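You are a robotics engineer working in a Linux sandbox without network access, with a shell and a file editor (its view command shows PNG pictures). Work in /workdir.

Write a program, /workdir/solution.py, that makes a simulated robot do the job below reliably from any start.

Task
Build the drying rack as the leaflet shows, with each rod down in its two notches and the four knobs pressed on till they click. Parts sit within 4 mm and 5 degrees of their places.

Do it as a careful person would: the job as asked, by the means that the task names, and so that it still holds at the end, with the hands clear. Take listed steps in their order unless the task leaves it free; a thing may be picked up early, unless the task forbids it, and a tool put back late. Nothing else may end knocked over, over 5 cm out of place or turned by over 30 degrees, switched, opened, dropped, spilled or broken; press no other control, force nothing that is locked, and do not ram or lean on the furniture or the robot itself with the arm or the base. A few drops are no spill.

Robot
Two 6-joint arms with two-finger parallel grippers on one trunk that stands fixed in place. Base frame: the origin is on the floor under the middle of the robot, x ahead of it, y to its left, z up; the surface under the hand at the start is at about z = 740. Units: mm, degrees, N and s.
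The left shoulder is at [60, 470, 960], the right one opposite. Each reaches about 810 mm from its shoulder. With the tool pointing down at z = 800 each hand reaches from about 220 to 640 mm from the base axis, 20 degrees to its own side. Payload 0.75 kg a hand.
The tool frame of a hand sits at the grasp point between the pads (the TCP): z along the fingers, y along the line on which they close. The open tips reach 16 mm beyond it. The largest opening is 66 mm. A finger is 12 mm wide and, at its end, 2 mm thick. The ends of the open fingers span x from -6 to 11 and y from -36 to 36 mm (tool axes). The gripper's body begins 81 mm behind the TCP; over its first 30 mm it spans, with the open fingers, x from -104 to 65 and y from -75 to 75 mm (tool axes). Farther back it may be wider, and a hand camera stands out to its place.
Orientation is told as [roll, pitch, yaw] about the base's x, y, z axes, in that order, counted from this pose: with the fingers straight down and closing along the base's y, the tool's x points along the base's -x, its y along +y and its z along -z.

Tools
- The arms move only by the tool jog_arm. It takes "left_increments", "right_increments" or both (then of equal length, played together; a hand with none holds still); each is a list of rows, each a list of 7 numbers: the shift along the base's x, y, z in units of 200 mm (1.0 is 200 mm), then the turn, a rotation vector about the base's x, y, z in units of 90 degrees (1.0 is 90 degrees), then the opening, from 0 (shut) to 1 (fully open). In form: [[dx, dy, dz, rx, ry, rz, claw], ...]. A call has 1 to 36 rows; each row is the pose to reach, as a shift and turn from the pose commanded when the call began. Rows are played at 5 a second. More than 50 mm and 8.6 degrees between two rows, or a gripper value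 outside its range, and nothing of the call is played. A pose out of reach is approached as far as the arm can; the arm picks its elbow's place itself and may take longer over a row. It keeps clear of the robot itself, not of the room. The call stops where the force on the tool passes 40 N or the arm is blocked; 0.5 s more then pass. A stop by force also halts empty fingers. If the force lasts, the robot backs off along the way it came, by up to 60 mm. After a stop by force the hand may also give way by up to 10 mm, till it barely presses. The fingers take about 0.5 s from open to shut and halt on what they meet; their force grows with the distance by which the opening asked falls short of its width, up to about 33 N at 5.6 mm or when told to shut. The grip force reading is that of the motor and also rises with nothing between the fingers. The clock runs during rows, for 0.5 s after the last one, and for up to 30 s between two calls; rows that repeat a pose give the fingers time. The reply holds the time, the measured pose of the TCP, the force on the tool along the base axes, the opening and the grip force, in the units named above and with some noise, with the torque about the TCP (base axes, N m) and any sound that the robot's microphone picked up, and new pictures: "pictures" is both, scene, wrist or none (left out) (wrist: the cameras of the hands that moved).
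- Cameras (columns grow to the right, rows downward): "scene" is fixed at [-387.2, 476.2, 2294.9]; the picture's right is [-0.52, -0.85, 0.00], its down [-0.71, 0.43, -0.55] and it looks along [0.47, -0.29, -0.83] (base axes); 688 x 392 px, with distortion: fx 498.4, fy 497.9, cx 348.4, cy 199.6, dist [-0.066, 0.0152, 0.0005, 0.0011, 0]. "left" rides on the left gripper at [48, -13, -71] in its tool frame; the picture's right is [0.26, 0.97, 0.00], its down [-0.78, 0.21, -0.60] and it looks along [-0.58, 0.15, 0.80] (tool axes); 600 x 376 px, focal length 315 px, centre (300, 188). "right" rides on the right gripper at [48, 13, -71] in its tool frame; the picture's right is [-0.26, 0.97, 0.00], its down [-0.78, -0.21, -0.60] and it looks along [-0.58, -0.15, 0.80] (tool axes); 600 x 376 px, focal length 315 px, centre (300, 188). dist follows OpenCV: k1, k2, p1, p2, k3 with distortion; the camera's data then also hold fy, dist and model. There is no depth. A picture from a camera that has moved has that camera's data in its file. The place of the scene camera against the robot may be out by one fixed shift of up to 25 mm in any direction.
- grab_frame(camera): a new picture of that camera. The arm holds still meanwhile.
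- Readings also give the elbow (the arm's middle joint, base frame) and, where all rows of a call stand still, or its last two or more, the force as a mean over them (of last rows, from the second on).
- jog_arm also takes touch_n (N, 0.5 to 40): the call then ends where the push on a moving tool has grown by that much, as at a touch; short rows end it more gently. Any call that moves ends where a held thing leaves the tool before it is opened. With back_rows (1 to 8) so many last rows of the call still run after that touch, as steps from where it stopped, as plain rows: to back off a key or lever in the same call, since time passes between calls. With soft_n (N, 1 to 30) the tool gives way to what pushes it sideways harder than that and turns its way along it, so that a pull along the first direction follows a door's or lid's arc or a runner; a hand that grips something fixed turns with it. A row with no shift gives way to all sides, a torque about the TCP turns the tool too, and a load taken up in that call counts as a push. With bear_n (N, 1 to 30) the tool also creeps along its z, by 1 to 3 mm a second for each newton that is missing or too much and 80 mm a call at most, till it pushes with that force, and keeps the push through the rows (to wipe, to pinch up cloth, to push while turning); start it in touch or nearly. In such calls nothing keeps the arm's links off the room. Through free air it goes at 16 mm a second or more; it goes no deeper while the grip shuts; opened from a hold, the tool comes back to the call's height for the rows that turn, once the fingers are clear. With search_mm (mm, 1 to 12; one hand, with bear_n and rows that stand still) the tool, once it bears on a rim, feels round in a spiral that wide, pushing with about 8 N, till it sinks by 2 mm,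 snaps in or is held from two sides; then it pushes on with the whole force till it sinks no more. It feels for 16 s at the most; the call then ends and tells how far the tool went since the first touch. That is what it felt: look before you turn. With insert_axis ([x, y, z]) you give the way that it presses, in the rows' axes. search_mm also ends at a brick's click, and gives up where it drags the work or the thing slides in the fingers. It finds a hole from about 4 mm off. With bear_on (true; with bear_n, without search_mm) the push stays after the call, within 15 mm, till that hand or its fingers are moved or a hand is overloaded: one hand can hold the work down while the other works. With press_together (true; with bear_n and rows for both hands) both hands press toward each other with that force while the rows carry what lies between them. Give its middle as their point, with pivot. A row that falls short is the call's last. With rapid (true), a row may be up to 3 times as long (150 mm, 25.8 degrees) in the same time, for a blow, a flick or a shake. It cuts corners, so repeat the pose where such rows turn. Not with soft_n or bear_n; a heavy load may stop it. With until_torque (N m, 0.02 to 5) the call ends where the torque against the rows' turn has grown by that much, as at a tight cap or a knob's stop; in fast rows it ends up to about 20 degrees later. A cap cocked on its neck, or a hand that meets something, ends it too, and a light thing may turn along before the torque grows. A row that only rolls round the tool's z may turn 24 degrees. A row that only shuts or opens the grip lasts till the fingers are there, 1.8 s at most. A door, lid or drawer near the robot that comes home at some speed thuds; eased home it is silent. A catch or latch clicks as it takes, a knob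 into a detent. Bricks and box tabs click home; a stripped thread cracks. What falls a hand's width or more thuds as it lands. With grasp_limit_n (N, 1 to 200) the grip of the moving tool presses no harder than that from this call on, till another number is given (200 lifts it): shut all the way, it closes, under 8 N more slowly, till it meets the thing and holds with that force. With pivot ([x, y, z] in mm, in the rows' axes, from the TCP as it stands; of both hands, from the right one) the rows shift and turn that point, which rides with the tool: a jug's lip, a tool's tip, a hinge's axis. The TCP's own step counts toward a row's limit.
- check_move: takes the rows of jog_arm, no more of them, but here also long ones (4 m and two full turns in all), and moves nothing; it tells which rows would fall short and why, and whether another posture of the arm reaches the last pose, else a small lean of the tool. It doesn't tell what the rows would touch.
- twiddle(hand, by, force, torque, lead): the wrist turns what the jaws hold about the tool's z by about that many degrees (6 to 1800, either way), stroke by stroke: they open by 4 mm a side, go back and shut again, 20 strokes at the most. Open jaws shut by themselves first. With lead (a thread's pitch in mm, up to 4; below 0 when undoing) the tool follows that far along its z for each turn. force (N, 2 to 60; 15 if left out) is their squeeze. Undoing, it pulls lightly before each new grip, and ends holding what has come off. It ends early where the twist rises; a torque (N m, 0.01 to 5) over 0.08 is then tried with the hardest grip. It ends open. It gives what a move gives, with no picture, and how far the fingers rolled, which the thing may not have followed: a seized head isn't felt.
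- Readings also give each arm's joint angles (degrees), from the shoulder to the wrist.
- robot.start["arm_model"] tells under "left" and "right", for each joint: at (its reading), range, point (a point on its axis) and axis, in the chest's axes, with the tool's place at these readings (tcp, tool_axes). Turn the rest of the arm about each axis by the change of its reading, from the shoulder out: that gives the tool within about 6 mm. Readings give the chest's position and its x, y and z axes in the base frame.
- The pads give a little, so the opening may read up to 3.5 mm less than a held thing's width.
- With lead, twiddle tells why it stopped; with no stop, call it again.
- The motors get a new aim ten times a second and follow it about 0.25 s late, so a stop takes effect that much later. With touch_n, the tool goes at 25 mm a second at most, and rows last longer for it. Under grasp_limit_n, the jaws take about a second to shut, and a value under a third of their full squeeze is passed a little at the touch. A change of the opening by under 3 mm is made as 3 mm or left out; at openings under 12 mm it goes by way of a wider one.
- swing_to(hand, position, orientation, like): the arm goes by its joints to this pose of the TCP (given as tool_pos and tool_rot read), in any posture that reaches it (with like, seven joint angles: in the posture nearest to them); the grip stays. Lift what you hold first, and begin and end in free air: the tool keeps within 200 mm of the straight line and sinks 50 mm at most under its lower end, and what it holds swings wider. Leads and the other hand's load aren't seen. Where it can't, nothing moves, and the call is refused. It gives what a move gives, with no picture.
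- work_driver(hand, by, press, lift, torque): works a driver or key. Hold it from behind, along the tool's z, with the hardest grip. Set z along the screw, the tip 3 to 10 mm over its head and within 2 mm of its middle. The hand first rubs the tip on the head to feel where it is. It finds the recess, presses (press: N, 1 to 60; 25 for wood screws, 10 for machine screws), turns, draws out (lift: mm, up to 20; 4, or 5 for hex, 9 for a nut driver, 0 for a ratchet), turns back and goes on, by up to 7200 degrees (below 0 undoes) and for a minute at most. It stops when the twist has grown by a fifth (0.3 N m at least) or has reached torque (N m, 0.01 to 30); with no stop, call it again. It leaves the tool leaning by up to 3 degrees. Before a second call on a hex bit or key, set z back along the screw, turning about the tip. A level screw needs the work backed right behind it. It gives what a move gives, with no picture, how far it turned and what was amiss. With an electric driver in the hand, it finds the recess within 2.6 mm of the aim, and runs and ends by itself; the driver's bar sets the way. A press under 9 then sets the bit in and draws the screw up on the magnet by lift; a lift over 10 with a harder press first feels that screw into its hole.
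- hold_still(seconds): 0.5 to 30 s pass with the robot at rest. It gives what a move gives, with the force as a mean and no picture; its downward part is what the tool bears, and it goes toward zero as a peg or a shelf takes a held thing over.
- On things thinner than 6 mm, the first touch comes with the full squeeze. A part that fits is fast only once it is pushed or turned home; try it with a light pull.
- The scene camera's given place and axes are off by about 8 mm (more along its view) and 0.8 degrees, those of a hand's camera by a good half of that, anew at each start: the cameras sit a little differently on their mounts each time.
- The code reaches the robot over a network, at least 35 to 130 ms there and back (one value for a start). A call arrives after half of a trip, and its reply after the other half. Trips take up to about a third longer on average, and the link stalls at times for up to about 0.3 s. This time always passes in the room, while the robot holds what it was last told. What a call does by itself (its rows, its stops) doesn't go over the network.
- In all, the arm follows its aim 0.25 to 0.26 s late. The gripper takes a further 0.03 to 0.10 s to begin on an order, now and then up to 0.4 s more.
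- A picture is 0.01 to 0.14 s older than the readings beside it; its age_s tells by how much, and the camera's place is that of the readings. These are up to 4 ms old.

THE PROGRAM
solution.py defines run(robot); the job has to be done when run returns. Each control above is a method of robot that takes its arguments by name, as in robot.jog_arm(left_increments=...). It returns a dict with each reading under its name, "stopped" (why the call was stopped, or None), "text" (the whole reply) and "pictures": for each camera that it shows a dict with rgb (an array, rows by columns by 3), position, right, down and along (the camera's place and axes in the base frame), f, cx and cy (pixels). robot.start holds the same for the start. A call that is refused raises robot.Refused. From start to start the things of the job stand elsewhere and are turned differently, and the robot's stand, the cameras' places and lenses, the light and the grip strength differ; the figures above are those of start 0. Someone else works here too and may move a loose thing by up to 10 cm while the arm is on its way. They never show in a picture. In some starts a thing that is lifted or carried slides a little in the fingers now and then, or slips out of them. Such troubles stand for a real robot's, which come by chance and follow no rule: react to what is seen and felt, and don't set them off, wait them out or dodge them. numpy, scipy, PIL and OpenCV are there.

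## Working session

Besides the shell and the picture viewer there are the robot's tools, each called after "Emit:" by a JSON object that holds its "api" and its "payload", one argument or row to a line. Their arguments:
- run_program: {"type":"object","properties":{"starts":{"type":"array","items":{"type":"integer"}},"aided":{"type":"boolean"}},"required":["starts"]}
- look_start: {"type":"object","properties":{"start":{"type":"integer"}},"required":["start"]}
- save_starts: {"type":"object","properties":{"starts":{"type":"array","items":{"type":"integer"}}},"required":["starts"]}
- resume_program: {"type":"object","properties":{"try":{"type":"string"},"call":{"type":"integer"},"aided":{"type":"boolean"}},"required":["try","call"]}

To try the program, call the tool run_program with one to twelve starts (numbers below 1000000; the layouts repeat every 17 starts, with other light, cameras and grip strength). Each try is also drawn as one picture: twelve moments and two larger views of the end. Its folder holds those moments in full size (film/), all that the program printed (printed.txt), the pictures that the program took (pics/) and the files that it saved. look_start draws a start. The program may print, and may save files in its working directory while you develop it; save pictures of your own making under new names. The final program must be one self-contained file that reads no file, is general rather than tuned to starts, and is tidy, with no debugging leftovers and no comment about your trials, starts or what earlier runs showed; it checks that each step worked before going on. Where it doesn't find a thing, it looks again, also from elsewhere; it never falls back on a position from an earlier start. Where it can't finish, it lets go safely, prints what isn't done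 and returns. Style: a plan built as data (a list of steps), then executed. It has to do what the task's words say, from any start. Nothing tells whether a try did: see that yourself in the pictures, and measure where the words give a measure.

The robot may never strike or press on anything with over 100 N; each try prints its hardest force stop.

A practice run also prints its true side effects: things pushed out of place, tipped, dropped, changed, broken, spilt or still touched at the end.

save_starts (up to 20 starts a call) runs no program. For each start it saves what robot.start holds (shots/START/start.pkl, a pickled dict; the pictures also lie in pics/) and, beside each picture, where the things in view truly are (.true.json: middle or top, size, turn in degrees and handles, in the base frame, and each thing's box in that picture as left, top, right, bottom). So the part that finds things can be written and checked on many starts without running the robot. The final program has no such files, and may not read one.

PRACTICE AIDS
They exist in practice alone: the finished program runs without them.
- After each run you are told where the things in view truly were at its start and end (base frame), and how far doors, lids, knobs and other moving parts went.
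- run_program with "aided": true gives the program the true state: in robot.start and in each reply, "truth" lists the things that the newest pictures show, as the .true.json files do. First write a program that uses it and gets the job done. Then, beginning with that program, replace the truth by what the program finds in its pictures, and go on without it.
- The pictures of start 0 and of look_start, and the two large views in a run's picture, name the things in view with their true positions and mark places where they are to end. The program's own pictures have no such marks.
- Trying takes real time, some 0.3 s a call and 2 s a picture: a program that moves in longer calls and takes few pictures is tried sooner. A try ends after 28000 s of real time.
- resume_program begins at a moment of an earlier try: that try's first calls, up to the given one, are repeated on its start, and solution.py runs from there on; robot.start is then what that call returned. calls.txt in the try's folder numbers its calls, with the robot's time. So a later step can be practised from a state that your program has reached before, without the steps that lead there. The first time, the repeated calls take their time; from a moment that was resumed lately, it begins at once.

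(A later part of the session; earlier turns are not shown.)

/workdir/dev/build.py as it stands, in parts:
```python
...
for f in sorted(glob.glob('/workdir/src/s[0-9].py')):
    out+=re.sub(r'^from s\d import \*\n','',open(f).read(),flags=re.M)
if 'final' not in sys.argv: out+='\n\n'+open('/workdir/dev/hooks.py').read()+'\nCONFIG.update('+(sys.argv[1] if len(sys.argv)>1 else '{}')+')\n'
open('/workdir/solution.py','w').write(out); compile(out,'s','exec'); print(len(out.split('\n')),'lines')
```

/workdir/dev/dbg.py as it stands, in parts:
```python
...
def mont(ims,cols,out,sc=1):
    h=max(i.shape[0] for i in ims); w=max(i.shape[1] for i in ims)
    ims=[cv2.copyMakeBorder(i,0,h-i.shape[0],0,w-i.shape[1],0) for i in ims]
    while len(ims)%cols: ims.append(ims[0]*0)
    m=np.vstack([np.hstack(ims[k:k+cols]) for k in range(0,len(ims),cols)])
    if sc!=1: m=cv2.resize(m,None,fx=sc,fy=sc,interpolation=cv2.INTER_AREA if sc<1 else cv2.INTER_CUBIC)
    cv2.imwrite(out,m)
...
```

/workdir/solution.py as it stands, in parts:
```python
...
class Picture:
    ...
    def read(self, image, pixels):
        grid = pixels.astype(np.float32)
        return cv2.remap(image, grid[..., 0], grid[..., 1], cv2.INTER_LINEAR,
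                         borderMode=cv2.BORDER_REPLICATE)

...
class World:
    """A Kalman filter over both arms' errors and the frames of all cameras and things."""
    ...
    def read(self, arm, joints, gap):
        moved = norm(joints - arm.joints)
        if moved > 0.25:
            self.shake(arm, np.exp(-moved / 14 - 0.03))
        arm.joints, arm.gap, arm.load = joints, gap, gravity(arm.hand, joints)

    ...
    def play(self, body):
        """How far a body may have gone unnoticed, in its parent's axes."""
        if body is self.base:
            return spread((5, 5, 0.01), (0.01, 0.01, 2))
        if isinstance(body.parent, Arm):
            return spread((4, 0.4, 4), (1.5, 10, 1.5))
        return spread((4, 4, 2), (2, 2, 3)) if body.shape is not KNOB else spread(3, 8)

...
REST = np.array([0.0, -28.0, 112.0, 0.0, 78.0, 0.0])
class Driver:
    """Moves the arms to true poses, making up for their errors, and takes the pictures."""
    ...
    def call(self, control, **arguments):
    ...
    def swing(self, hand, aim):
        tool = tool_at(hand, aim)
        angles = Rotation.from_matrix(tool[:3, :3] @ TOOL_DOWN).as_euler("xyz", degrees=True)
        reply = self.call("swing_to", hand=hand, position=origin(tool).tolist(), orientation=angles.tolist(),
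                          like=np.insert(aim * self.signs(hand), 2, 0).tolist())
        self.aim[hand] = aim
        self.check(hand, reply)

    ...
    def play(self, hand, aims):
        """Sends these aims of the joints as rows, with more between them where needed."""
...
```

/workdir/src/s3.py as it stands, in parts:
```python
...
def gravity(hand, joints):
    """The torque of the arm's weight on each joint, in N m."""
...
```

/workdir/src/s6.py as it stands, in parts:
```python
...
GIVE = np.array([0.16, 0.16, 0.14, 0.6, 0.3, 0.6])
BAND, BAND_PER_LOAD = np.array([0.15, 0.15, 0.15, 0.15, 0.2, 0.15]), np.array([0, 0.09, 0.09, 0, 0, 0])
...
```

Emit:
{"api": "run_program", "payload": {
  "starts": [0,3,7,12]
}}

```text
start 0: the program ran to its end; ended at 407 s after 206 calls; force stops 0; side effects: none; picture: runs/011_start0/film.png
truly, at the start (base frame, mm): rack base middle [397.0, -33.0, 760.0], turned -90.0 degrees; rack post middle [355.0, 349.0, 756.0], turned -90.0 degrees; rack post middle [355.0, 299.0, 756.0], turned -90.0 degrees; rack post middle [355.0, 249.0, 756.0], turned -90.0 degrees; rack post middle [355.0, 199.0, 756.0], turned -90.0 degrees; notched rail middle [485.0, 275.0, 758.0], turned 0.0 degrees; notched rail middle [533.0, 275.0, 758.0], turned 0.0 degrees; drying rod middle [425.0, -238.0, 754.0], turned -90.0 degrees; drying rod middle [425.0, -282.0, 754.0], turned -90.0 degrees; drying rod middle [425.0, -326.0, 754.0], turned -90.0 degrees; drying rod middle [425.0, -370.0, 754.0], turned -90.0 degrees; drying rod middle [425.0, -414.0, 754.0], turned -90.0 degrees; post knob middle [627.0, 367.0, 750.0], turned -128.0 degrees; post knob middle [613.0, 278.0, 751.0], turned -77.0 degrees; post knob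 middle [744.0, 233.0, 750.0], turned -59.0 degrees; post knob middle [641.0, 217.0, 750.0], turned 175.0 degrees
truly, at the end (base frame, mm): rack base middle [324.0, -54.0, 760.0], turned -91.0 degrees; rack post middle [355.0, 349.0, 756.0], turned -90.0 degrees; rack post middle [355.0, 299.0, 756.0], turned -90.0 degrees; rack post middle [355.0, 249.0, 756.0], turned -90.0 degrees; rack post middle [355.0, 199.0, 756.0], turned -90.0 degrees; notched rail middle [485.0, 275.0, 758.0], turned 0.0 degrees; notched rail middle [533.0, 275.0, 758.0], turned 0.0 degrees; drying rod middle [425.0, -238.0, 754.0], turned -90.0 degrees; drying rod middle [425.0, -282.0, 754.0], turned -90.0 degrees; drying rod middle [425.0, -326.0, 754.0], turned -90.0 degrees; drying rod middle [425.0, -370.0, 754.0], turned -90.0 degrees; drying rod middle [425.0, -414.0, 754.0], turned -90.0 degrees; post knob middle [627.0, 367.0, 750.0], turned -128.0 degrees; post knob middle [490.0, 526.0, 751.0], turned -83.0 degrees; post knob middle [744.0, 233.0, 750.0], turned -59.0 degrees; post knob middle [462.0, -574.0, 750.0], turned 29.0 degrees
mishap at 206 a knob lies where no hand can take it
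out": self.lay_out, "fit": self.fit}[step.action](step)
    ~~~~~~~~~~~~~~~~~~~~~~~~~~~~~~~~~~~~~~~~~~~~~~~~~~~~~~~^^^^^^
  File "solution.py", line 1930, in lay_out
    handler.fetch(KNOB, step.hand, goals, lambda knob: knob not in self.laid_out())
    ~~~~~~~~~~~~~^^^^^^^^^^^^^^^^^^^^^^^^^^^^^^^^^^^^^^^^^^^^^^^^^^^^^^^^^^^^^^^^^^
  File "solution.py", line 1743, in fetch
    self.move_on(part, hand, costs)
    ~~~~~~~~~~~~^^^^^^^^^^^^^^^^^^^
  File "solution.py", line 1805, in move_on
    raise Mishap("a knob lies where no hand can take it")
sol.Mishap: a knob lies where no hand can take it

calls 206 real 382 robot 327 sim 407.3

start 3: the program ran to its end; ended at 246 s after 113 calls; force stops 0; side effects: none; picture: runs/011_start3/film.png
truly, at the start (base frame, mm): rack base middle [390.0, 12.0, 760.0], turned -88.0 degrees; rack post middle [305.0, 399.0, 756.0], turned -90.0 degrees; rack post middle [305.0, 349.0, 756.0], turned -90.0 degrees; rack post middle [305.0, 299.0, 756.0], turned -90.0 degrees; rack post middle [305.0, 249.0, 756.0], turned -90.0 degrees; notched rail middle [435.0, 325.0, 758.0], turned 0.0 degrees; notched rail middle [483.0, 325.0, 758.0], turned 0.0 degrees; drying rod middle [375.0, -188.0, 754.0], turned -90.0 degrees; drying rod middle [375.0, -232.0, 754.0], turned -90.0 degrees; drying rod middle [375.0, -276.0, 754.0], turned -90.0 degrees; drying rod middle [375.0, -320.0, 754.0], turned -90.0 degrees; drying rod middle [375.0, -364.0, 754.0], turned -90.0 degrees; post knob middle [543.0, 402.0, 758.0], turned -16.0 degrees; post knob middle [590.0, 298.0, 750.0], turned -117.0 degrees; post knob middle [566.0, 354.0, 750.0], turned 152.0 degrees; post knob middle [682.0, 318.0, 750.0], turned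 39.0 degrees
truly, at the end (base frame, mm): rack base middle [390.0, 12.0, 760.0], turned -88.0 degrees; rack post middle [305.0, 399.0, 756.0], turned -90.0 degrees; rack post middle [305.0, 349.0, 756.0], turned -90.0 degrees; rack post middle [305.0, 299.0, 756.0], turned -90.0 degrees; rack post middle [305.0, 249.0, 756.0], turned -90.0 degrees; notched rail middle [435.0, 325.0, 758.0], turned 0.0 degrees; notched rail middle [483.0, 325.0, 758.0], turned 0.0 degrees; drying rod middle [375.0, -188.0, 754.0], turned -90.0 degrees; drying rod middle [375.0, -232.0, 754.0], turned -90.0 degrees; drying rod middle [375.0, -276.0, 754.0], turned -90.0 degrees; drying rod middle [375.0, -320.0, 754.0], turned -90.0 degrees; drying rod middle [375.0, -364.0, 754.0], turned -90.0 degrees; post knob middle [543.0, 402.0, 758.0], turned -16.0 degrees; post knob middle [329.0, 11.0, 768.0], turned -162.0 degrees; post knob middle [566.0, 354.0, 750.0], turned 152.0 degrees; post knob middle [682.0, 318.0, 750.0], turned 39.0 degrees
mishap at 113 a knob lies where no hand can take it
out": self.lay_out, "fit": self.fit}[step.action](step)
    ~~~~~~~~~~~~~~~~~~~~~~~~~~~~~~~~~~~~~~~~~~~~~~~~~~~~~~~^^^^^^
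  File "solution.py", line 1930, in lay_out
    handler.fetch(KNOB, step.hand, goals, lambda knob: knob not in self.laid_out())
    ~~~~~~~~~~~~~^^^^^^^^^^^^^^^^^^^^^^^^^^^^^^^^^^^^^^^^^^^^^^^^^^^^^^^^^^^^^^^^^^
  File "solution.py", line 1743, in fetch
    self.move_on(part, hand, costs)
    ~~~~~~~~~~~~^^^^^^^^^^^^^^^^^^^
  File "solution.py", line 1805, in move_on
    raise Mishap("a knob lies where no hand can take it")
sol.Mishap: a knob lies where no hand can take it

calls 113 real 250 robot 202 sim 246.3

start 7: the program ran to its end; ended at 229 s after 104 calls; force stops 0; side effects: none; picture: runs/011_start7/film.png
truly, at the start (base frame, mm): rack base middle [370.0, -90.0, 760.0], turned -89.0 degrees; rack post middle [305.0, 299.0, 756.0], turned -90.0 degrees; rack post middle [305.0, 249.0, 756.0], turned -90.0 degrees; rack post middle [305.0, 199.0, 756.0], turned -90.0 degrees; rack post middle [305.0, 149.0, 756.0], turned -90.0 degrees; notched rail middle [435.0, 225.0, 758.0], turned 0.0 degrees; notched rail middle [483.0, 225.0, 758.0], turned 0.0 degrees; drying rod middle [375.0, -288.0, 754.0], turned -90.0 degrees; drying rod middle [375.0, -332.0, 754.0], turned -90.0 degrees; drying rod middle [375.0, -376.0, 754.0], turned -90.0 degrees; drying rod middle [375.0, -420.0, 754.0], turned -90.0 degrees; drying rod middle [375.0, -464.0, 754.0], turned -90.0 degrees; post knob middle [619.0, 327.0, 750.0], turned 65.0 degrees; post knob middle [608.0, 242.0, 750.0], turned 109.0 degrees; post knob middle [566.0, 248.0, 750.0], turned 6.0 degrees; post knob middle [535.0, 315.0, 758.0], turned -154.0 degrees
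truly, at the end (base frame, mm): rack base middle [370.0, -90.0, 760.0], turned -89.0 degrees; rack post middle [305.0, 299.0, 756.0], turned -90.0 degrees; rack post middle [305.0, 249.0, 756.0], turned -90.0 degrees; rack post middle [305.0, 199.0, 756.0], turned -90.0 degrees; rack post middle [305.0, 149.0, 756.0], turned -90.0 degrees; notched rail middle [435.0, 225.0, 758.0], turned 0.0 degrees; notched rail middle [483.0, 225.0, 758.0], turned 0.0 degrees; drying rod middle [375.0, -288.0, 754.0], turned -90.0 degrees; drying rod middle [375.0, -332.0, 754.0], turned -90.0 degrees; drying rod middle [375.0, -376.0, 754.0], turned -90.0 degrees; drying rod middle [375.0, -420.0, 754.0], turned -90.0 degrees; drying rod middle [375.0, -464.0, 754.0], turned -90.0 degrees; post knob middle [619.0, 327.0, 750.0], turned 65.0 degrees; post knob middle [608.0, 242.0, 750.0], turned 109.0 degrees; post knob middle [566.0, 248.0, 750.0], turned 6.0 degrees; post knob middle [535.0, 315.0, 758.0], turned -154.0 degrees
mishap at 104 the knob is not where it was
^^^^^^^^^^^^^^^^^^^^^^^^^^^^^^^^^^^^^^^^^^
  File "solution.py", line 1743, in fetch
    self.move_on(part, hand, costs)
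    ~~~~~~~~~~~~^^^^^^^^^^^^^^^^^^^
  File "solution.py", line 1801, in move_on
    self.take(mover, knob, choice)
    ~~~~~~~~~^^^^^^^^^^^^^^^^^^^^^
  File "solution.py", line 2014, in g
    c=before(s,*a,**k) if before else None; t=time.time(); r=f(s,*a,**k)
                                                             ~^^^^^^^^^^
  File "solution.py", line 1679, in take
    raise Mishap(f"the {part.shape.name} is not where it was")
sol.Mishap: the knob is not where it was

calls 104 real 226 robot 177 sim 229.1

start 12: the program ran to its end; ended at 229 s after 108 calls; force stops 0; side effects: ai knob2 is still touched; picture: runs/011_start12/film.png
truly, at the start (base frame, mm): rack base middle [394.0, 12.0, 760.0], turned -91.0 degrees; rack post middle [305.0, 399.0, 756.0], turned -90.0 degrees; rack post middle [305.0, 349.0, 756.0], turned -90.0 degrees; rack post middle [305.0, 299.0, 756.0], turned -90.0 degrees; rack post middle [305.0, 249.0, 756.0], turned -90.0 degrees; notched rail middle [435.0, 325.0, 758.0], turned 0.0 degrees; notched rail middle [483.0, 325.0, 758.0], turned 0.0 degrees; drying rod middle [375.0, -188.0, 754.0], turned -90.0 degrees; drying rod middle [375.0, -232.0, 754.0], turned -90.0 degrees; drying rod middle [375.0, -276.0, 754.0], turned -90.0 degrees; drying rod middle [375.0, -320.0, 754.0], turned -90.0 degrees; drying rod middle [375.0, -364.0, 754.0], turned -90.0 degrees; post knob middle [702.0, 343.0, 750.0], turned -6.0 degrees; post knob middle [533.0, 422.0, 758.0], turned -87.0 degrees; post knob middle [545.0, 173.0, 750.0], turned 18.0 degrees; post knob middle [611.0, 372.0, 750.0], turned -18.0 degrees
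truly, at the end (base frame, mm): rack base middle [394.0, 12.0, 760.0], turned -91.0 degrees; rack post middle [305.0, 399.0, 756.0], turned -90.0 degrees; rack post middle [305.0, 349.0, 756.0], turned -90.0 degrees; rack post middle [305.0, 299.0, 756.0], turned -90.0 degrees; rack post middle [305.0, 249.0, 756.0], turned -90.0 degrees; notched rail middle [435.0, 325.0, 758.0], turned 0.0 degrees; notched rail middle [483.0, 325.0, 758.0], turned 0.0 degrees; drying rod middle [375.0, -188.0, 754.0], turned -90.0 degrees; drying rod middle [375.0, -232.0, 754.0], turned -90.0 degrees; drying rod middle [375.0, -276.0, 754.0], turned -90.0 degrees; drying rod middle [375.0, -320.0, 754.0], turned -90.0 degrees; drying rod middle [375.0, -364.0, 754.0], turned -90.0 degrees; post knob middle [548.0, 173.0, 791.0], turned 18.0 degrees; rack leaflet middle [710.0, 58.0, 873.0], turned -80.0 degrees; post board middle [375.0, 325.0, 746.0], turned -90.0 degrees; rod board middle [375.0, -275.0, 746.0], turned -90.0 degrees
mishap at 108 the knob cannot be left there with this grip
 not in self.laid_out())
    ~~~~~~~~~~~~~^^^^^^^^^^^^^^^^^^^^^^^^^^^^^^^^^^^^^^^^^^^^^^^^^^^^^^^^^^^^^^^^^^
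  File "solution.py", line 1743, in fetch
    self.move_on(part, hand, costs)
    ~~~~~~~~~~~~^^^^^^^^^^^^^^^^^^^
  File "solution.py", line 1802, in move_on
    self.set_down(mover, goals)
    ~~~~~~~~~~~~~^^^^^^^^^^^^^^
  File "solution.py", line 1863, in set_down
    goal = self.carry(hand, goals, HOVER + 8)
  File "solution.py", line 1812, in carry
    raise Mishap(f"the {part.shape.name} cannot be left there with this grip")
sol.Mishap: the knob cannot be left there with this grip

calls 108 real 228 robot 183 sim 228.8
```

```bash
cd /workdir; sed -n '/STEP 0/,$p' runs/011_start0/dev.txt | grep -v "jog\|held\|^  File\|^    " | cut -c1-200
```

```text
[81 201s] STEP 0 lay out knob 1 base [399.9 -30.2 740. ] sim 201 robot 151s
[82 204s]  travel left True [-23.1  49.9  62.9   0.7  46.8 -29.9] err [-0.3 -0.5  0.5  0.3 -0.2 -0.3] 3.0s
[83 205s]   look left kno6:1.00 kno7:0.91 kno8:0.57 kno9:0.94
[84 209s]  travel left True [ -2.3  57.5  62.  -64.2  64.5 -95.5] err [-0.1  0.3 -0.1  0.1  0.1  0. ] 3.7s
[85 209s]   look left bas-2:0.05 rai4:0.98 kno7:0.92 kno9:0.73 rod13:0.45 rod14:0.59
[86 212s]  travel left True [ -29.3   57.2   48.4   16.9   62.6 -150.9] err [-0.3 -0.1 -0.1 -0.1 -0.3  0.2] 2.7s
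[87 213s]   look left rai4:0.91 kno7:0.86 kno8:0.77 kno9:0.72
[87 213s] STUDIED [643.3 220.  749.6] [-0.1  0.2 10. ]
[87 214s] TAKE left knob7 cost 1.4 q [-27.2  55.2  65.   22.8  33.8 -43.6] part [643.3 220.  749.6] [-0.1  0.2 10. ]
[89 221s]  travel left True [-28.2  46.9  73.3  23.6  34.2 -45.2] err [-0.   0.2 -0.2  0.2  0.3  0.2] 6.1s
[90 221s]   look left kno6:1.00 kno7:0.97 kno9:0.84
[91 223s]  settle left miss [ 0.3 -0.4 -1.1] [-0.1  0.2 -0.2]
[92 223s]   look left kno6:0.96 kno7:0.75 kno9:0.74
[99 230s]  settle left miss [ 0.6 -1.  -0.3] [-0.1 -0.2 -0.1]
[100 231s]   look left kno6:1.00 kno7:0.79 kno9:0.58
[102 233s]  settle left miss [-0.3  0.1 -0.4] [-0.1 -0.2 -0. ]
[105 238s]   look left kno6:0.95 kno7:0.76 kno9:0.72
[106 242s]  travel left True [-55.3  50.8  62.6  -3.9  37.2   7.5] err [-0.1  0.1 -0.1 -0.3  0.1  0.4] 4.1s
[108 244s]   look left bas-2:0.00 kno7:0.85 rod13:0.55 rod14:0.19
[108 244s]  FORGET rod 14
[111 249s]  settle left miss [0.3 0.4 1.1] [-0.  -0.  -0.1]
[111 249s] LOWER [-0.3 -0.4  7.9]
[115 257s] LOWERED left -0.3
[118 260s]   look left bas-2:0.00 kno7:0.96 rod11:1.00 rod12:0.71 rod13:0.56
[119 263s]  travel left True [  0. -28. 112.   0.  78.   0.] err [ 0.4  0.4 -0.2 -0.2 -0.   0.2] 3.1s
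[119 263s] TAKE right knob7 cost 1.0 q [48.2 51.3 63.4  0.7 65.2  2.9] part [418.9 -65.2 766.4] [ 0.1 -0.1 10. ]
[121 267s]  travel right True [48.1 47.2 62.1  0.7 70.6  2.9] err [ 0.1 -1.   1.3 -0.1 -0.7 -0.1] 2.9s
[122 268s]   look right bas-2:0.00 kno7:0.95
[125 271s]  settle right miss [ 0.9 -0.7  0.4] [-0.2 -0.1  0.1]
[126 272s]   look right bas-2:0.00 kno7:0.90
[133 278s]  settle right miss [-1.4 -0.2 -2.4] [-0.3  0.4 -0.3]
[134 279s]   look right bas-2:0.00 kno7:0.82
[140 285s]  settle right miss [1.7 0.8 2.2] [ 0.3 -0.4  0.3]
[143 290s]   look right bas-2:0.00 kno7:0.94
[144 295s]  travel right True [-13.7  29.9 102.1  -0.1  48.3   1.1] err [ 0.1 -0.3  0.5 -0.  -0.1  0.2] 4.7s
[146 297s]   look right kno7:1.00
[150 302s]  settle right miss [0.6 0.3 0.6] [-0.2 -0.1 -0.4]
[150 302s] LOWER [-0.6 -0.3  8.4]
[154 309s] LOWERED left 0.3
[157 312s]   look right kno7:0.98
[157 312s] STEP 1 lay out knob 2 base [399.6 -30.2 740. ] sim 323 robot 260s
[159 315s]  travel left True [-17.9  40.8  80.7  -2.1  38.1 -22.9] err [-0.6 -0.2  0.4  0.4 -0.2 -0.9] 2.2s
[160 316s]   look left kno6:0.96 kno8:1.00 kno9:0.99
[161 319s]  travel left True [  -8.1   52.8   59.2  -28.8   65.9 -140.2] err [ 0.   0.1 -0.4  0.2  0.2 -0.1] 3.5s
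[162 320s]   look left bas-2:0.04 pos0:0.88 rai4:0.92 rai5:0.96 kno9:0.66
[163 322s]  travel left True [ -27.5   56.    50.9   21.4   72.8 -120.3] err [-0.  -0.1 -0.1  0.1  0.1  0.3] 2.2s
[164 323s]   look left rai4:0.88 rai5:1.00 kno8:0.79 kno9:0.73
[164 323s] STUDIED [614.3 281.  750.6] [9.9 1.6 0.5]
[164 324s] TAKE left knob9 cost 4.4 q [-14.2  56.4  58.  -15.   57.8 -15.7] part [614.3 281.  750.6] [9.9 1.6 0.5]
[166 327s]  travel left True [-13.2  50.6  60.5 -14.6  61.2 -15.6] err [ 0.2  0.1 -0.3  0.1  0.  -0.3] 2.2s
[167 328s]   look left kno8:1.00 kno9:0.93
[168 329s]  settle left miss [0.2 0.7 1.7] [-0.2 -0.3 -0. ]
[169 329s]   look left kno9:0.71
[176 337s]  settle left miss [-0.8 -0.8 -3. ] [ 0.2  0.2 -0.2]
[177 338s]   look left kno9:0.66
[183 344s]  settle left miss [-0.7 -0.9 -2.6] [ 0.   0.3 -0.2]
[186 349s]   look left kno8:1.00 kno9:0.73
[187 352s]  travel left True [  7.8  30.3 100.7   0.4  46.5  -0.2] err [ 0.2 -0.   0.2 -0.1  0.   0.2] 3.1s
[189 354s]   look left kno9:0.73
[191 357s]  settle left miss [-0.7 -0.1 -0.1] [ 0.1 -0.   0.1]
[191 357s] LOWER [0.7 0.1 9.1]
[195 363s] LOWERED left -0.9
[198 367s]   look left kno9:1.00
[199 369s]  travel left True [  0. -28. 112.   0.  78.   0.] err [-0.1  0.4  0.1 -0.2 -0.2 -0.4] 2.1s
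[201 373s]  travel left True [-20.9  53.   58.8   8.   33.9 -31.6] err [ 0.1  0.1 -0.2 -0.6  0.1  0.9] 2.9s
[202 373s]   look left kno6:1.00
[203 377s]  travel left True [  1.5  57.1  62.3 103.7 -49.   49.7] err [ 0.   0.2 -0.5  0.   0.  -0.3] 3.8s
[204 378s]   look left bas-2:0.06 rai4:1.00 kno6:1.00
[205 380s]  travel left True [-31.6  58.7  56.6  58.9  39.7 158. ] err [-0.2  0.2 -0.6 -0.4  0.1  0.2] 2.7s
[206 381s]   look left kno6:0.94 kno8:0.59
[206 381s] STUDIED [745.7 236.8 749.3] [-0.1  0.  10. ]
[206 382s] MISHAP a knob lies where no hand can take it
[206 382s] Traceback (most recent call last):
sol.Mishap: a knob lies where no hand can take it
```

```bash
cd /workdir; for s in 3 7 12; do echo == $s; sed -n '/STEP 0/,$p' runs/011_start$s/dev.txt | grep -v "jog\|^  File\|^    " | cut -c1-200; done
```

```text
== 3
[79 193s] STEP 0 lay out knob 1 base [391.1  15.8 740. ] sim 188 robot 147s
[80 195s]  travel left True [-19.   36.6  87.8   5.7  38.1  17. ] err [-0.  -0.3  0.3  0.3 -0.1 -0. ] 2.7s
[81 196s]   look left kno6:0.96 kno7:1.00 kno8:0.96
[82 199s]  travel left True [-32.1  55.4  57.1  33.4  76.  -83.6] err [ 0.  -0.4  0.6 -0.2 -0.6  0. ] 2.6s
[83 199s]   look left rai5:0.83 kno6:0.86 kno7:1.00 kno8:0.93 kno9:1.00
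[84 203s]  travel left True [ -10.5   50.4   60.2  -17.1   69.1 -156.4] err [ 0.1  0.   0.2 -0.1 -0.1  0.2] 3.4s
[85 204s]   look left bas-2:0.96 pos2:1.00 pos3:0.84 rai4:0.96 rai5:0.99 kno6:0.89 kno8:0.87 kno9:1.00
[85 204s] STUDIED [589.9 302.2 749.2] [-0.  0. 10.]
[85 205s] TAKE left knob8 cost 0.6 q [-17.8  46.3  78.7   1.   39.7  -3.5] part [589.9 302.2 749.2] [-0.  0. 10.]
[87 210s]  travel left True [-17.8  39.5  82.2   0.9  42.9  -3.4] err [-0.   0.1  0.2 -0.  -0.1  0.2] 4.4s
[88 211s]   look left kno6:0.96 kno7:1.00 kno8:1.00
[89 212s]  settle left miss [ 0.6 -1.1 -1. ] [-0.  0. -0.]
[90 213s]   look left kno6:0.89 kno7:1.00 kno8:0.71
[96 219s]  settle left miss [-0.6 -0.  -0.5] [-0.2  0.1 -0.2]
[97 219s]   look left kno6:0.72 kno7:1.00 kno8:0.78
[97 219s]  settle left miss [ 0.  -0.3 -0.7] [-0.3  0.1 -0.3]
[100 226s]   look left kno6:0.93 kno8:0.75
[100 226s]     held [ 3.5  0.1 10.3] [-16.2  -0.2 -55. ] sd vs base [0.8 0.5 0.8 0.9 1.9 1. ]
[101 230s]  travel left True [-59.2  36.   87.2  -0.5  40.3   0.8] err [-0.2  0.5 -0.3  0.1 -0.2  0.2] 4.2s
[103 232s]   look left bas-2:1.00 kno8:0.98 rod10:0.86 rod11:0.61 rod13:0.76
[103 232s]     held [ 3.4  0.2 10.7] [-17.3  -0.  -54.6] sd vs base [0.4 0.6 0.7 1.5 1.2 1. ]
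[105 235s]  settle left miss [-0.4  0.1 -1.3] [ 0.   0.2 -0.1]
[105 235s] LOWER [ 0.5 -0.1 10.3]
[109 243s] LOWERED left -2.0
[112 247s]   look left bas-2:0.99 kno8:0.93 rod10:0.73 rod11:0.56 rod12:0.78 rod13:0.65 rod14:1.00
[113 250s]  travel left True [  0. -28. 112.   0.  78.   0.] err [-0.3 -0.3  0.8  0.4 -0.5 -0. ] 2.9s
[113 250s] MISHAP a knob lies where no hand can take it
[113 250s] Traceback (most recent call last):
sol.Mishap: a knob lies where no hand can take it

== 7
[80 183s] STEP 0 lay out knob 1 base [371.4 -91.1 740. ] sim 179 robot 136s
[81 186s]  travel left True [-20.4  36.5  89.2 -13.   35.4   2.5] err [-0.2  0.1 -0.2  0.5 -0.2 -0.4] 2.8s
[82 187s]   look left kno6:1.00 kno8:0.85 kno9:0.98
[83 191s]  travel left True [ -12.3   54.1   56.5  -27.1   74.1 -127.3] err [-0.  -0.1  0.1  0.2 -0.1 -0.1] 3.8s
[84 191s]   look left pos2:0.89 rai4:0.99 rai5:0.99 kno6:0.72 kno8:0.78 kno9:0.96
[85 193s]  travel left True [ -33.4   51.9   59.1   22.2   71.  -127.5] err [-0.2  0.1 -0.1 -0.1 -0.1 -0. ] 2.1s
[86 194s]   look left rai4:1.00 rai5:1.00 kno6:0.95 kno7:1.00 kno8:0.88 kno9:0.97
[86 194s] STUDIED [570.6 244.7 747.6] [-0.   0.1 10. ]
[86 195s] TAKE left knob8 cost 0.6 q [-23.   47.   77.8  -3.5  40.1   9.3] part [570.6 244.7 747.6] [-0.   0.1 10. ]
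[88 199s]  travel left True [-22.8  40.2  81.4  -3.3  43.3   9.3] err [-0.  -0.1  0.3 -0.  -0.5 -0.3] 3.3s
[89 200s]   look left kno6:0.98 kno7:0.98 kno8:0.91 kno9:1.00
[90 201s]  settle left miss [ 0.4 -0.4 -1.8] [-0.2 -0.1  0.5]
[91 202s]   look left kno6:0.81 kno7:0.95 kno8:0.53 kno9:1.00
[94 205s]  settle left miss [0.2 0.1 0.7] [-0.2 -0.2  0.2]
[95 206s]   look left kno6:0.67 kno7:1.00 kno8:0.42
[96 207s]  FORGET knob 8
[98 212s]  travel left True [-52.3  23.3 110.5  76.6  52.9  75.3] err [-0.   0.   0.1  0.1  0.1 -0.3] 3.9s
[99 213s]   look left pos0:1.00 pos1:0.97 pos3:1.00 rai4:1.00 rai5:0.99 kno6:1.00 kno7:1.00 kno9:1.00
[101 222s]  travel left True [ 10.2  43.7  60.  -54.3  91.2 -75.2] err [ 0.2 -0.1  0.1  0.2  0.1  0.5] 8.7s
[102 222s]   look left bas-2:1.00 pos0:0.97 pos1:0.96 pos2:0.96 pos3:0.93 rai4:1.00 rai5:0.99 kno6:1.00 kno7:0.74 kno9:1.00
[103 225s]  travel left True [ -42.    45.4   51.6   26.7   80.1 -160. ] err [-0.3 -0.1 -0.  -0.  -0.1 -0. ] 2.5s
[104 226s]   look left pos1:0.95 pos2:0.92 rai4:0.99 rai5:0.90 kno6:1.00 kno7:0.98 kno9:1.00
[104 226s]  found 0.8s 
[104 226s] MISHAP the knob is not where it was
[104 226s] Traceback (most recent call last):
sol.Mishap: the knob is not where it was

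== 12
[80 186s] STEP 0 lay out knob 1 base [395.2   6.7 740. ] sim 184 robot 143s
[81 190s]  travel left True [-33.7  39.1  85.2   8.   35.7 -46. ] err [-0.2 -0.   0.2  0.2 -0.1 -0.2] 3.2s
[82 190s]   look left rai5:1.00 kno8:0.97
[83 194s]  travel left True [ -14.4   37.5   96.7  -72.6   40.4 -115. ] err [ 0.  -0.  -0.   0.3 -0.1 -0.3] 4.2s
[84 195s]   look left bas-2:0.95 rai4:0.99 rai5:0.98 kno8:0.91 rod10:0.52 rod11:0.67 rod12:0.76 rod13:0.89 rod14:0.61
[85 198s]  travel left True [ -37.    55.1   44.7    8.4   78.8 -146.2] err [-0.   0.1 -0.5  0.   0.2 -0. ] 2.8s
[86 198s]   look left bas-2:0.92 pos0:0.94 pos1:1.00 pos3:0.95 rai4:1.00 rai5:1.00 kno7:1.00 kno8:1.00
[86 199s] STUDIED [547.9 166.6 750.9] [-0.1  0.1 10. ]
[86 199s] TAKE left knob8 cost 0.6 q [-32.   49.3  72.4   0.6  42.8  -2.4] part [547.9 166.6 750.9] [-0.1  0.1 10. ]
[88 204s]  travel left True [-32.   42.5  76.3   0.5  45.7  -2.4] err [-0.1 -0.   0.  -0.2  0.   0.1] 3.5s
[89 205s]   look left bas-2:0.93 kno8:0.97
[90 206s]  settle left miss [ 0.7  0.4 -1.6] [-0.1 -0.2 -0. ]
[91 207s]   look left bas-2:0.67 kno8:0.77
[98 214s]  settle left miss [-0.1  1.6 -0.6] [ 0.1  0.1 -0.1]
[99 215s]   look left bas-2:0.31 kno8:0.64
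[105 223s]  settle left miss [ 0.9 -0.7  0.9] [ 0.2 -0.3 -0.5]
[108 228s]   look left kno8:0.55
[108 228s]     held [ 2.4 -0.1  7.8] [-15.3  -0.3 -55.2] sd vs base [0.8 0.6 0.9 1.2 1.9 1. ]
[108 228s] MISHAP the knob cannot be left there with this grip
[108 228s] Traceback (most recent call last):
sol.Mishap: the knob cannot be left there with this grip
```

```bash
cd /workdir; cat > dev/ov.py <<'E'
# ov.py run n1 n2 ... [cols=3] : montage of overlays
import sys,cv2; sys.path.insert(0,'/workdir/dev'); import dbg
run=sys.argv[1]; a=sys.argv[2:]; kw=dict(x.split('=') for x in a if '=' in x)
ims=[]
for n in a:
    if '=' in n: continue
    r=run
    if ':' in n: r,n=n.split(':')
    im=cv2.imread(f'/workdir/runs/{r}/ov/{int(n):04d}.jpg')
    if 'crop' in kw: x0,y0,x1,y1=map(int,kw['crop'].split(',')); im=im[y0:y1,x0:x1]
    ims.append(im)
dbg.mont(ims,int(kw.get('cols',2)),'/workdir/pics/ov.png',float(kw.get('sc',1)))
E
python3 dev/ov.py 011_start7 89 91 95 011_start12:99 011_start12:108 011_start0:140 crop=0,0,600,376 2>&1 | tail -1; python3 dev/ov.py 011_start7 89 91 95 011_start12:99 011_start12:108 011_start0:143
```

```text
TypeError: 'NoneType' object is not subscriptable
```

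View /workdir/pics/ov.png

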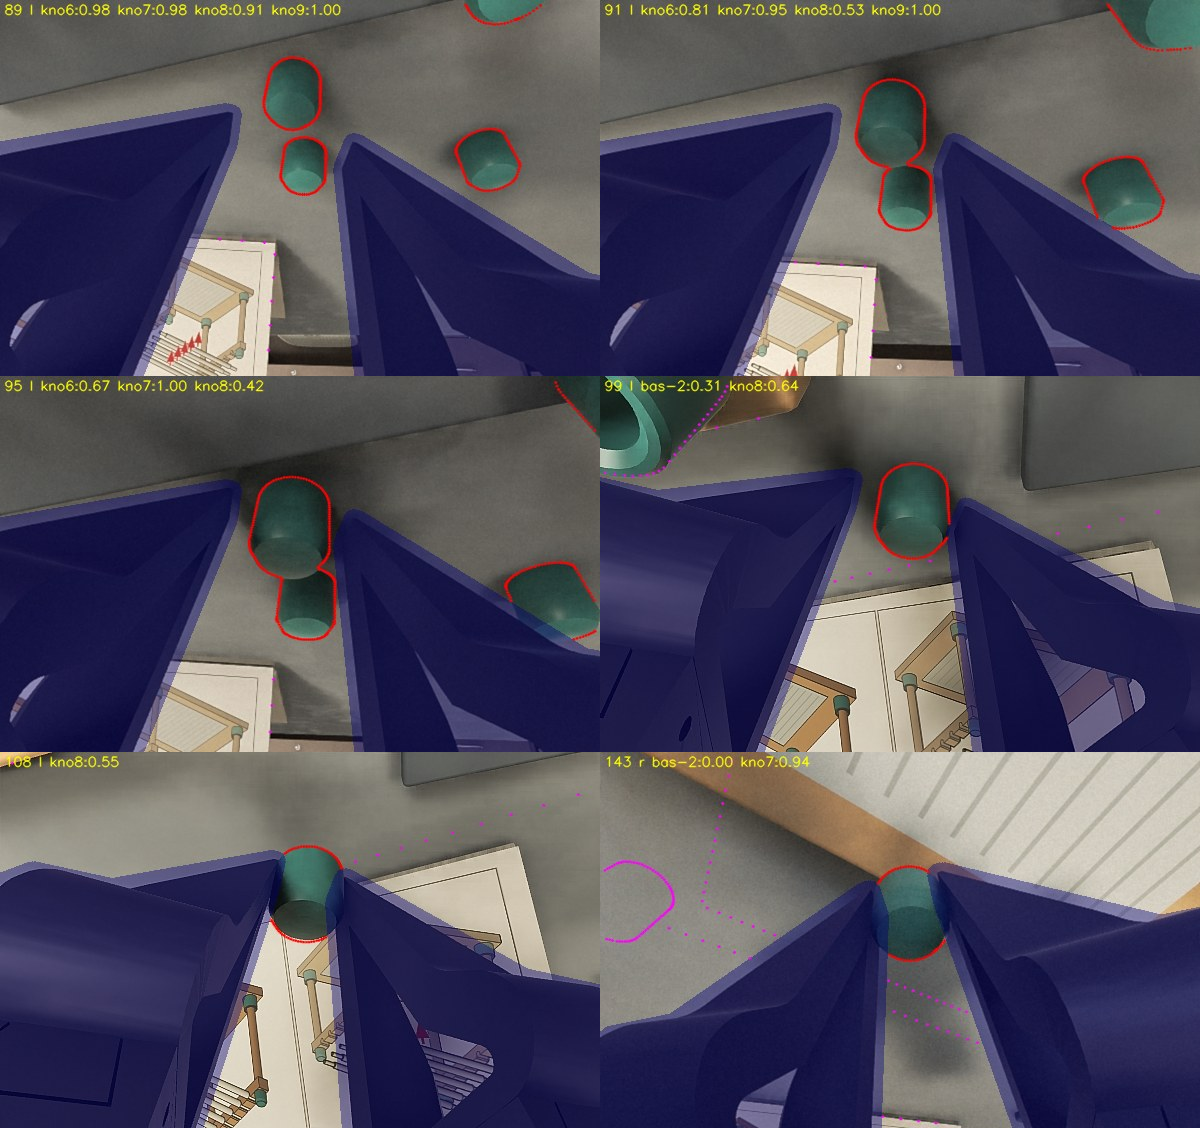

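```bash
cd /workdir; cat > dev/j1.py <<'E'
import sys,pickle,numpy as np
sys.path.insert(0,'/workdir/src'); from s6 import *
np.set_printoptions(suppress=True,precision=2,linewidth=220,floatmode='fixed',sign=' ')
def load(run):
    out=[]
    with open(f'/workdir/runs/{run}/joints.pkl','rb') as f:
        for _ in range(5000):
            try: out.append(pickle.load(f))
            except EOFError: break
    return out
if __name__=='__main__':
  a,b=int(sys.argv[2]),int(sys.argv[3])
  for n,h,(q0,a0,t0),aims,q1,push,held,t1,dt,F in load(sys.argv[1]):
    if a<=n<=b:
        g=gravity(h,q1); mid=aims[-1]+GIVE*g
        print(n,h[0],len(aims),f'{t1-t0:.1f}s','daim',aims[-1]-a0,'dq',q1-q0,'aim-q',mid-q1)
  print('band',BAND+BAND_PER_LOAD*abs(g))
E
python3 dev/j1.py 011_start0 121 142; python3 dev/j1.py 011_start12 88 106
```

```text
121 r 19 4.5s daim [ 48.40  75.43 -50.82   0.68  -7.73   2.85] dq [ 48.32  74.37 -49.01   0.46  -8.17   2.78] aim-q [ 0.08  1.86 -1.78  0.23  0.46  0.23]
123 r 7 2.3s daim [ 0.56  2.72  2.51 -1.41 -3.53  1.03] dq [ 0.57  3.56  0.86 -1.07 -2.83  1.05] aim-q [ 0.07  1.02 -0.15 -0.11 -0.25  0.22]
124 r 5 1.6s daim [-0.02 -2.31 -1.48  0.04 -0.74 -0.02] dq [ 0.01 -0.43 -1.69 -0.09 -0.84  0.17] aim-q [ 0.04 -0.85  0.07  0.02 -0.14  0.03]
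125 r 5 1.6s daim [-0.22  1.93  0.89  0.33  0.45 -0.37] dq [ 0.01  0.02  1.24  0.36 -0.05 -0.15] aim-q [-0.19  1.05 -0.28 -0.00  0.35 -0.19]
127 r 5 1.9s daim [-0.08  1.60  0.16 -0.21 -1.80 -0.11] dq [-0.10  1.78 -0.03 -0.02 -1.12 -0.05] aim-q [-0.17  0.88 -0.10 -0.18 -0.33 -0.25]
128 r 4 1.4s daim [ 0.02 -1.81 -0.15 -0.08 -0.31 -0.06] dq [-0.07 -0.09 -0.22 -0.25 -0.39 -0.37] aim-q [-0.08 -0.84 -0.03 -0.01 -0.25  0.07]
129 r 4 1.4s daim [ 0.23  0.00 -0.05  0.18  0.68  0.46] dq [-0.02 -0.06 -0.38  0.21  0.83  0.19] aim-q [ 0.18 -0.77  0.30 -0.04 -0.40  0.34]
130 r 4 1.5s daim [ 0.11  1.71  0.47 -0.04 -0.61  0.12] dq [ 0.01  0.17  0.21  0.01 -0.58  0.11] aim-q [ 0.27  0.77  0.56 -0.09 -0.43  0.36]
131 r 4 1.4s daim [ 0.10 -1.72  0.26 -0.05 -0.18  0.01] dq [ 0.36  0.02  0.28 -0.09 -0.36  0.50] aim-q [ 0.01 -0.96  0.54 -0.04 -0.25 -0.14]
132 r 4 1.4s daim [-0.44 -0.13 -0.01  0.05  0.03 -0.55] dq [-0.09 -0.08  0.06  0.00 -0.01 -0.09] aim-q [-0.34 -1.01  0.47  0.01 -0.22 -0.59]
133 r 4 1.4s daim [-0.18 -0.05 -0.57  0.05  0.18 -0.40] dq [-0.26 -0.42  0.18 -0.02 -0.20 -0.73] aim-q [-0.26 -0.64 -0.28  0.07  0.17 -0.26]
135 r 4 1.7s daim [ 0.33  1.77 -0.17  0.02  0.33  0.90] dq [-0.00 -0.02 -0.00  0.02  0.37  0.36] aim-q [ 0.07  1.15 -0.44  0.07  0.13  0.28]
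136 r 4 1.4s daim [ 0.06  0.37 -0.17  0.11 -0.04 -0.07] dq [ 0.01  0.40 -0.02 -0.00 -0.05  0.01] aim-q [ 0.12  1.12 -0.59  0.19  0.14  0.21]
137 r 4 1.4s daim [ 0.05 -1.78 -0.15  0.11  0.01 -0.08] dq [ 0.06  0.00 -0.75  0.12  0.25  0.11] aim-q [ 0.10 -0.67  0.02  0.17 -0.09  0.02]
138 r 4 1.4s daim [-0.01 -0.03  1.13 -0.01 -0.39 -0.46] dq [ 0.00 -0.16  1.35  0.19 -0.83 -0.54] aim-q [ 0.09 -0.54 -0.20 -0.03  0.35  0.10]
139 r 4 1.5s daim [-0.02  1.78 -0.52 -0.19  0.38  0.54] dq [-0.01  0.34 -0.69 -0.00  0.79  0.19] aim-q [ 0.08  0.91 -0.04 -0.21 -0.07  0.45]
140 r 4 1.4s daim [-0.01 -1.66 -0.06 -0.20  0.21  0.17] dq [ 0.04 -0.01  0.00 -0.11  0.01  0.49] aim-q [ 0.03 -0.75 -0.10 -0.30  0.14  0.13]
141 r 3 1.4s daim [ 0.00  0.00  0.00  0.00  0.00  0.00] dq [-0.01 -0.04  0.01 -0.00  0.01 -0.00] aim-q [ 0.04 -0.71 -0.11 -0.30  0.13  0.14]
142 r 8 2.4s daim [ 0.00 -3.68 -1.11  0.01  4.55 -0.02] dq [-0.01 -3.72 -0.56 -0.29  4.22  0.12] aim-q [ 0.05 -0.69 -0.65 -0.00  0.46 -0.00]
band [ 0.15  0.90  0.45  0.15  0.20  0.15]
88 l 23 5.1s daim [  5.32 -14.28  32.47  -8.32 -33.70 144.06] dq [  4.95 -12.93  32.25  -8.26 -33.47 143.85] aim-q [ 0.23 -0.82  0.42  0.04 -0.23  0.02]
90 l 6 1.8s daim [-0.48  4.59  0.98  1.12 -6.25 -1.02] dq [-0.19  2.92  0.77  1.08 -5.84 -0.99] aim-q [-0.06  0.86  0.62  0.08 -0.64 -0.01]
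92 l 5 1.7s daim [ 0.49  2.33 -1.98 -0.34 -2.18  0.46] dq [ 0.20  2.63 -1.63 -0.01 -2.06  0.29] aim-q [ 0.23  0.58  0.26 -0.24 -0.75  0.16]
93 l 4 1.3s daim [-0.01 -1.55  0.95 -0.27 -0.18  0.12] dq [ 0.01 -0.06  0.43 -0.07 -0.62  0.07] aim-q [ 0.21 -0.91  0.78 -0.44 -0.32  0.21]
94 l 4 1.5s daim [-0.01 -0.07  0.18 -0.19  0.95  0.04] dq [-0.02 -0.08  0.33 -0.24  1.00 -0.11] aim-q [ 0.22 -0.90  0.63 -0.38 -0.37  0.36]
95 l 4 1.3s daim [ 0.00  0.01 -0.61  0.53 -0.52 -0.00] dq [ 0.10 -0.25  0.07  0.01 -0.58  0.10] aim-q [ 0.12 -0.64 -0.05  0.14 -0.31  0.26]
96 l 4 1.4s daim [-0.28  1.48 -0.22  0.06  0.00  0.05] dq [ 0.01 -0.01 -0.03 -0.21 -0.24  0.73] aim-q [-0.18  0.85 -0.24  0.41 -0.06 -0.42]
97 l 4 1.3s daim [-0.11  0.27 -0.19  0.00 -0.06 -0.28] dq [-0.12  0.13 -0.18  0.35  0.14 -0.39] aim-q [-0.17  1.00 -0.25  0.06 -0.27 -0.31]
98 l 4 1.4s daim [ 0.00  0.14  0.00 -0.52  0.10 -0.30] dq [-0.15  0.15 -0.10  0.03  0.02 -0.63] aim-q [-0.02  0.99 -0.15 -0.48 -0.18  0.02]
100 l 4 1.5s daim [ 0.45  0.02  0.91 -0.30 -0.27  0.78] dq [ 0.13  0.06  0.28 -0.68 -0.33  0.63] aim-q [ 0.30  0.95  0.48 -0.10 -0.12  0.17]
101 l 4 1.4s daim [ 0.07 -1.90 -0.86  0.55  0.12 -0.10] dq [ 0.09  0.02 -0.60  0.72  0.40 -0.09] aim-q [ 0.27 -0.96  0.22 -0.27 -0.40  0.17]
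102 l 4 1.3s daim [-0.47 -0.06  0.74 -0.16  0.06 -0.01] dq [-0.21 -0.17  0.30  0.03 -0.07 -0.22] aim-q [ 0.01 -0.86  0.66 -0.46 -0.28  0.37]
103 l 4 1.4s daim [ 0.44  1.95  0.18 -0.35 -0.16  0.00] dq [ 0.21 -0.05  0.72 -0.47 -0.58  0.19] aim-q [ 0.24  1.13  0.11 -0.34  0.15  0.19]
104 l 4 1.3s daim [-0.26  0.14 -0.48  0.19 -0.13  0.01] dq [-0.08  0.07 -0.16  0.35  0.19 -0.53] aim-q [ 0.06  1.20 -0.21 -0.50 -0.17  0.73]
105 l 4 1.3s daim [ 0.23  0.07 -0.37 -0.07  0.23 -0.00] dq [ 0.12  0.06 -0.17 -0.51  0.20  0.22] aim-q [ 0.17  1.22 -0.41 -0.05 -0.14  0.50]
106 l 3 1.4s daim [ 0.00  0.00  0.00  0.00  0.00  0.00] dq [ 0.56  0.19 -0.33  0.10  0.09  0.44] aim-q [-0.39  1.03 -0.08 -0.15 -0.23  0.07]
band [ 0.15  0.88  0.43  0.15  0.20  0.15]
```

```bash
cd /workdir; cat > dev/exp.py <<'E'
# builds solution.py = s1..s6 + an experiment file
import sys,re
out=''
for k in range(1,7): out+=re.sub(r'^from s\d import \*\n','',open(f'/workdir/src/s{k}.py').read(),flags=re.M)
out+='\n'+open(sys.argv[1]).read()
open('/workdir/solution.py','w').write(out); compile(out,'s','exec')
E
cat > dev/e9.py <<'E'
import pickle
def run(robot):
    w=World(); d=Driver(robot,w,None); h='right'; arm=w.arms[h]; log=[]
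    d.swing('left',REST); d.swing(h,REST)
    q=np.array([35.,25,85,10,55,10]); d.swing(h,q)
    def go(tag,aims):
        a0=d.aim[h].copy(); q0=arm.joints.copy(); d.play(h,aims); log.append((tag,a0,q0,np.array(aims),arm.joints.copy(),gravity(h,arm.joints)))
    for k in range(4): go('null',[d.aim[h]]*2)
    for j in (0,1,2,4):
        for s in [1]*5+[-1]*8: go(f'j{j}',[d.aim[h]+s*np.eye(6)[j]*(.5 if j==1 else .25)]*2)
    a=d.aim[h].copy()
    for k in range(5): go('back3',[a+2.5,a+2.5]+list(np.linspace(a+2.5,a,4)[1:])+[a]*2)
    for k in range(5): go('back8',[a+2.5,a+2.5]+list(np.linspace(a+2.5,a,12)[1:])+[a]*2)
    for k in range(6): go('shake',[a+s*np.array([.35,1.3,.8,.4,.5,.4])*f for f in (1,.85,.7,.55,.4,.25,.12) for s in (1,-1)]+[a]*2)
    for k in range(3): go('null',[d.aim[h]]*10)
    for k in range(3):
        a0=d.aim[h].copy(); q0=arm.joints.copy(); d.call('hold_still',seconds=3); log.append(('hold',a0,q0,np.array([a0]),arm.joints.copy(),gravity(h,arm.joints)))
    pickle.dump(log,open('log.pkl','wb'))
E
python3 dev/exp.py dev/e9.py
```

```text
(no output)
```

Emit:
{"api": "run_program", "payload": {
  "starts": [0]
}}

```text
start 0: the program ran to its end; ended at 134 s after 81 calls; force stops 0; side effects: none; picture: runs/012_start0/film.png
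truly, at the start (base frame, mm): rack base middle [397.0, -33.0, 760.0], turned -90.0 degrees; rack post middle [355.0, 349.0, 756.0], turned -90.0 degrees; rack post middle [355.0, 299.0, 756.0], turned -90.0 degrees; rack post middle [355.0, 249.0, 756.0], turned -90.0 degrees; rack post middle [355.0, 199.0, 756.0], turned -90.0 degrees; notched rail middle [485.0, 275.0, 758.0], turned 0.0 degrees; notched rail middle [533.0, 275.0, 758.0], turned 0.0 degrees; drying rod middle [425.0, -238.0, 754.0], turned -90.0 degrees; drying rod middle [425.0, -282.0, 754.0], turned -90.0 degrees; drying rod middle [425.0, -326.0, 754.0], turned -90.0 degrees; drying rod middle [425.0, -370.0, 754.0], turned -90.0 degrees; drying rod middle [425.0, -414.0, 754.0], turned -90.0 degrees; post knob middle [627.0, 367.0, 750.0], turned -128.0 degrees; post knob middle [613.0, 278.0, 751.0], turned -77.0 degrees; post knob middle [744.0, 233.0, 750.0], turned -59.0 degrees; post knob middle [641.0, 217.0, 750.0], turned 175.0 degrees
truly, at the end (base frame, mm): rack base middle [397.0, -33.0, 760.0], turned -90.0 degrees; rack post middle [355.0, 349.0, 756.0], turned -90.0 degrees; rack post middle [355.0, 299.0, 756.0], turned -90.0 degrees; rack post middle [355.0, 249.0, 756.0], turned -90.0 degrees; rack post middle [355.0, 199.0, 756.0], turned -90.0 degrees; notched rail middle [485.0, 275.0, 758.0], turned 0.0 degrees; notched rail middle [533.0, 275.0, 758.0], turned 0.0 degrees; drying rod middle [425.0, -238.0, 754.0], turned -90.0 degrees; drying rod middle [425.0, -282.0, 754.0], turned -90.0 degrees; drying rod middle [425.0, -326.0, 754.0], turned -90.0 degrees; drying rod middle [425.0, -370.0, 754.0], turned -90.0 degrees; drying rod middle [425.0, -414.0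, 754.0], turned -90.0 degrees; post knob middle [627.0, 367.0, 750.0], turned -128.0 degrees; post knob middle [613.0, 278.0, 751.0], turned -77.0 degrees; post knob middle [744.0, 233.0, 750.0], turned -59.0 degrees; post knob middle [641.0, 217.0, 750.0], turned 175.0 degrees
```

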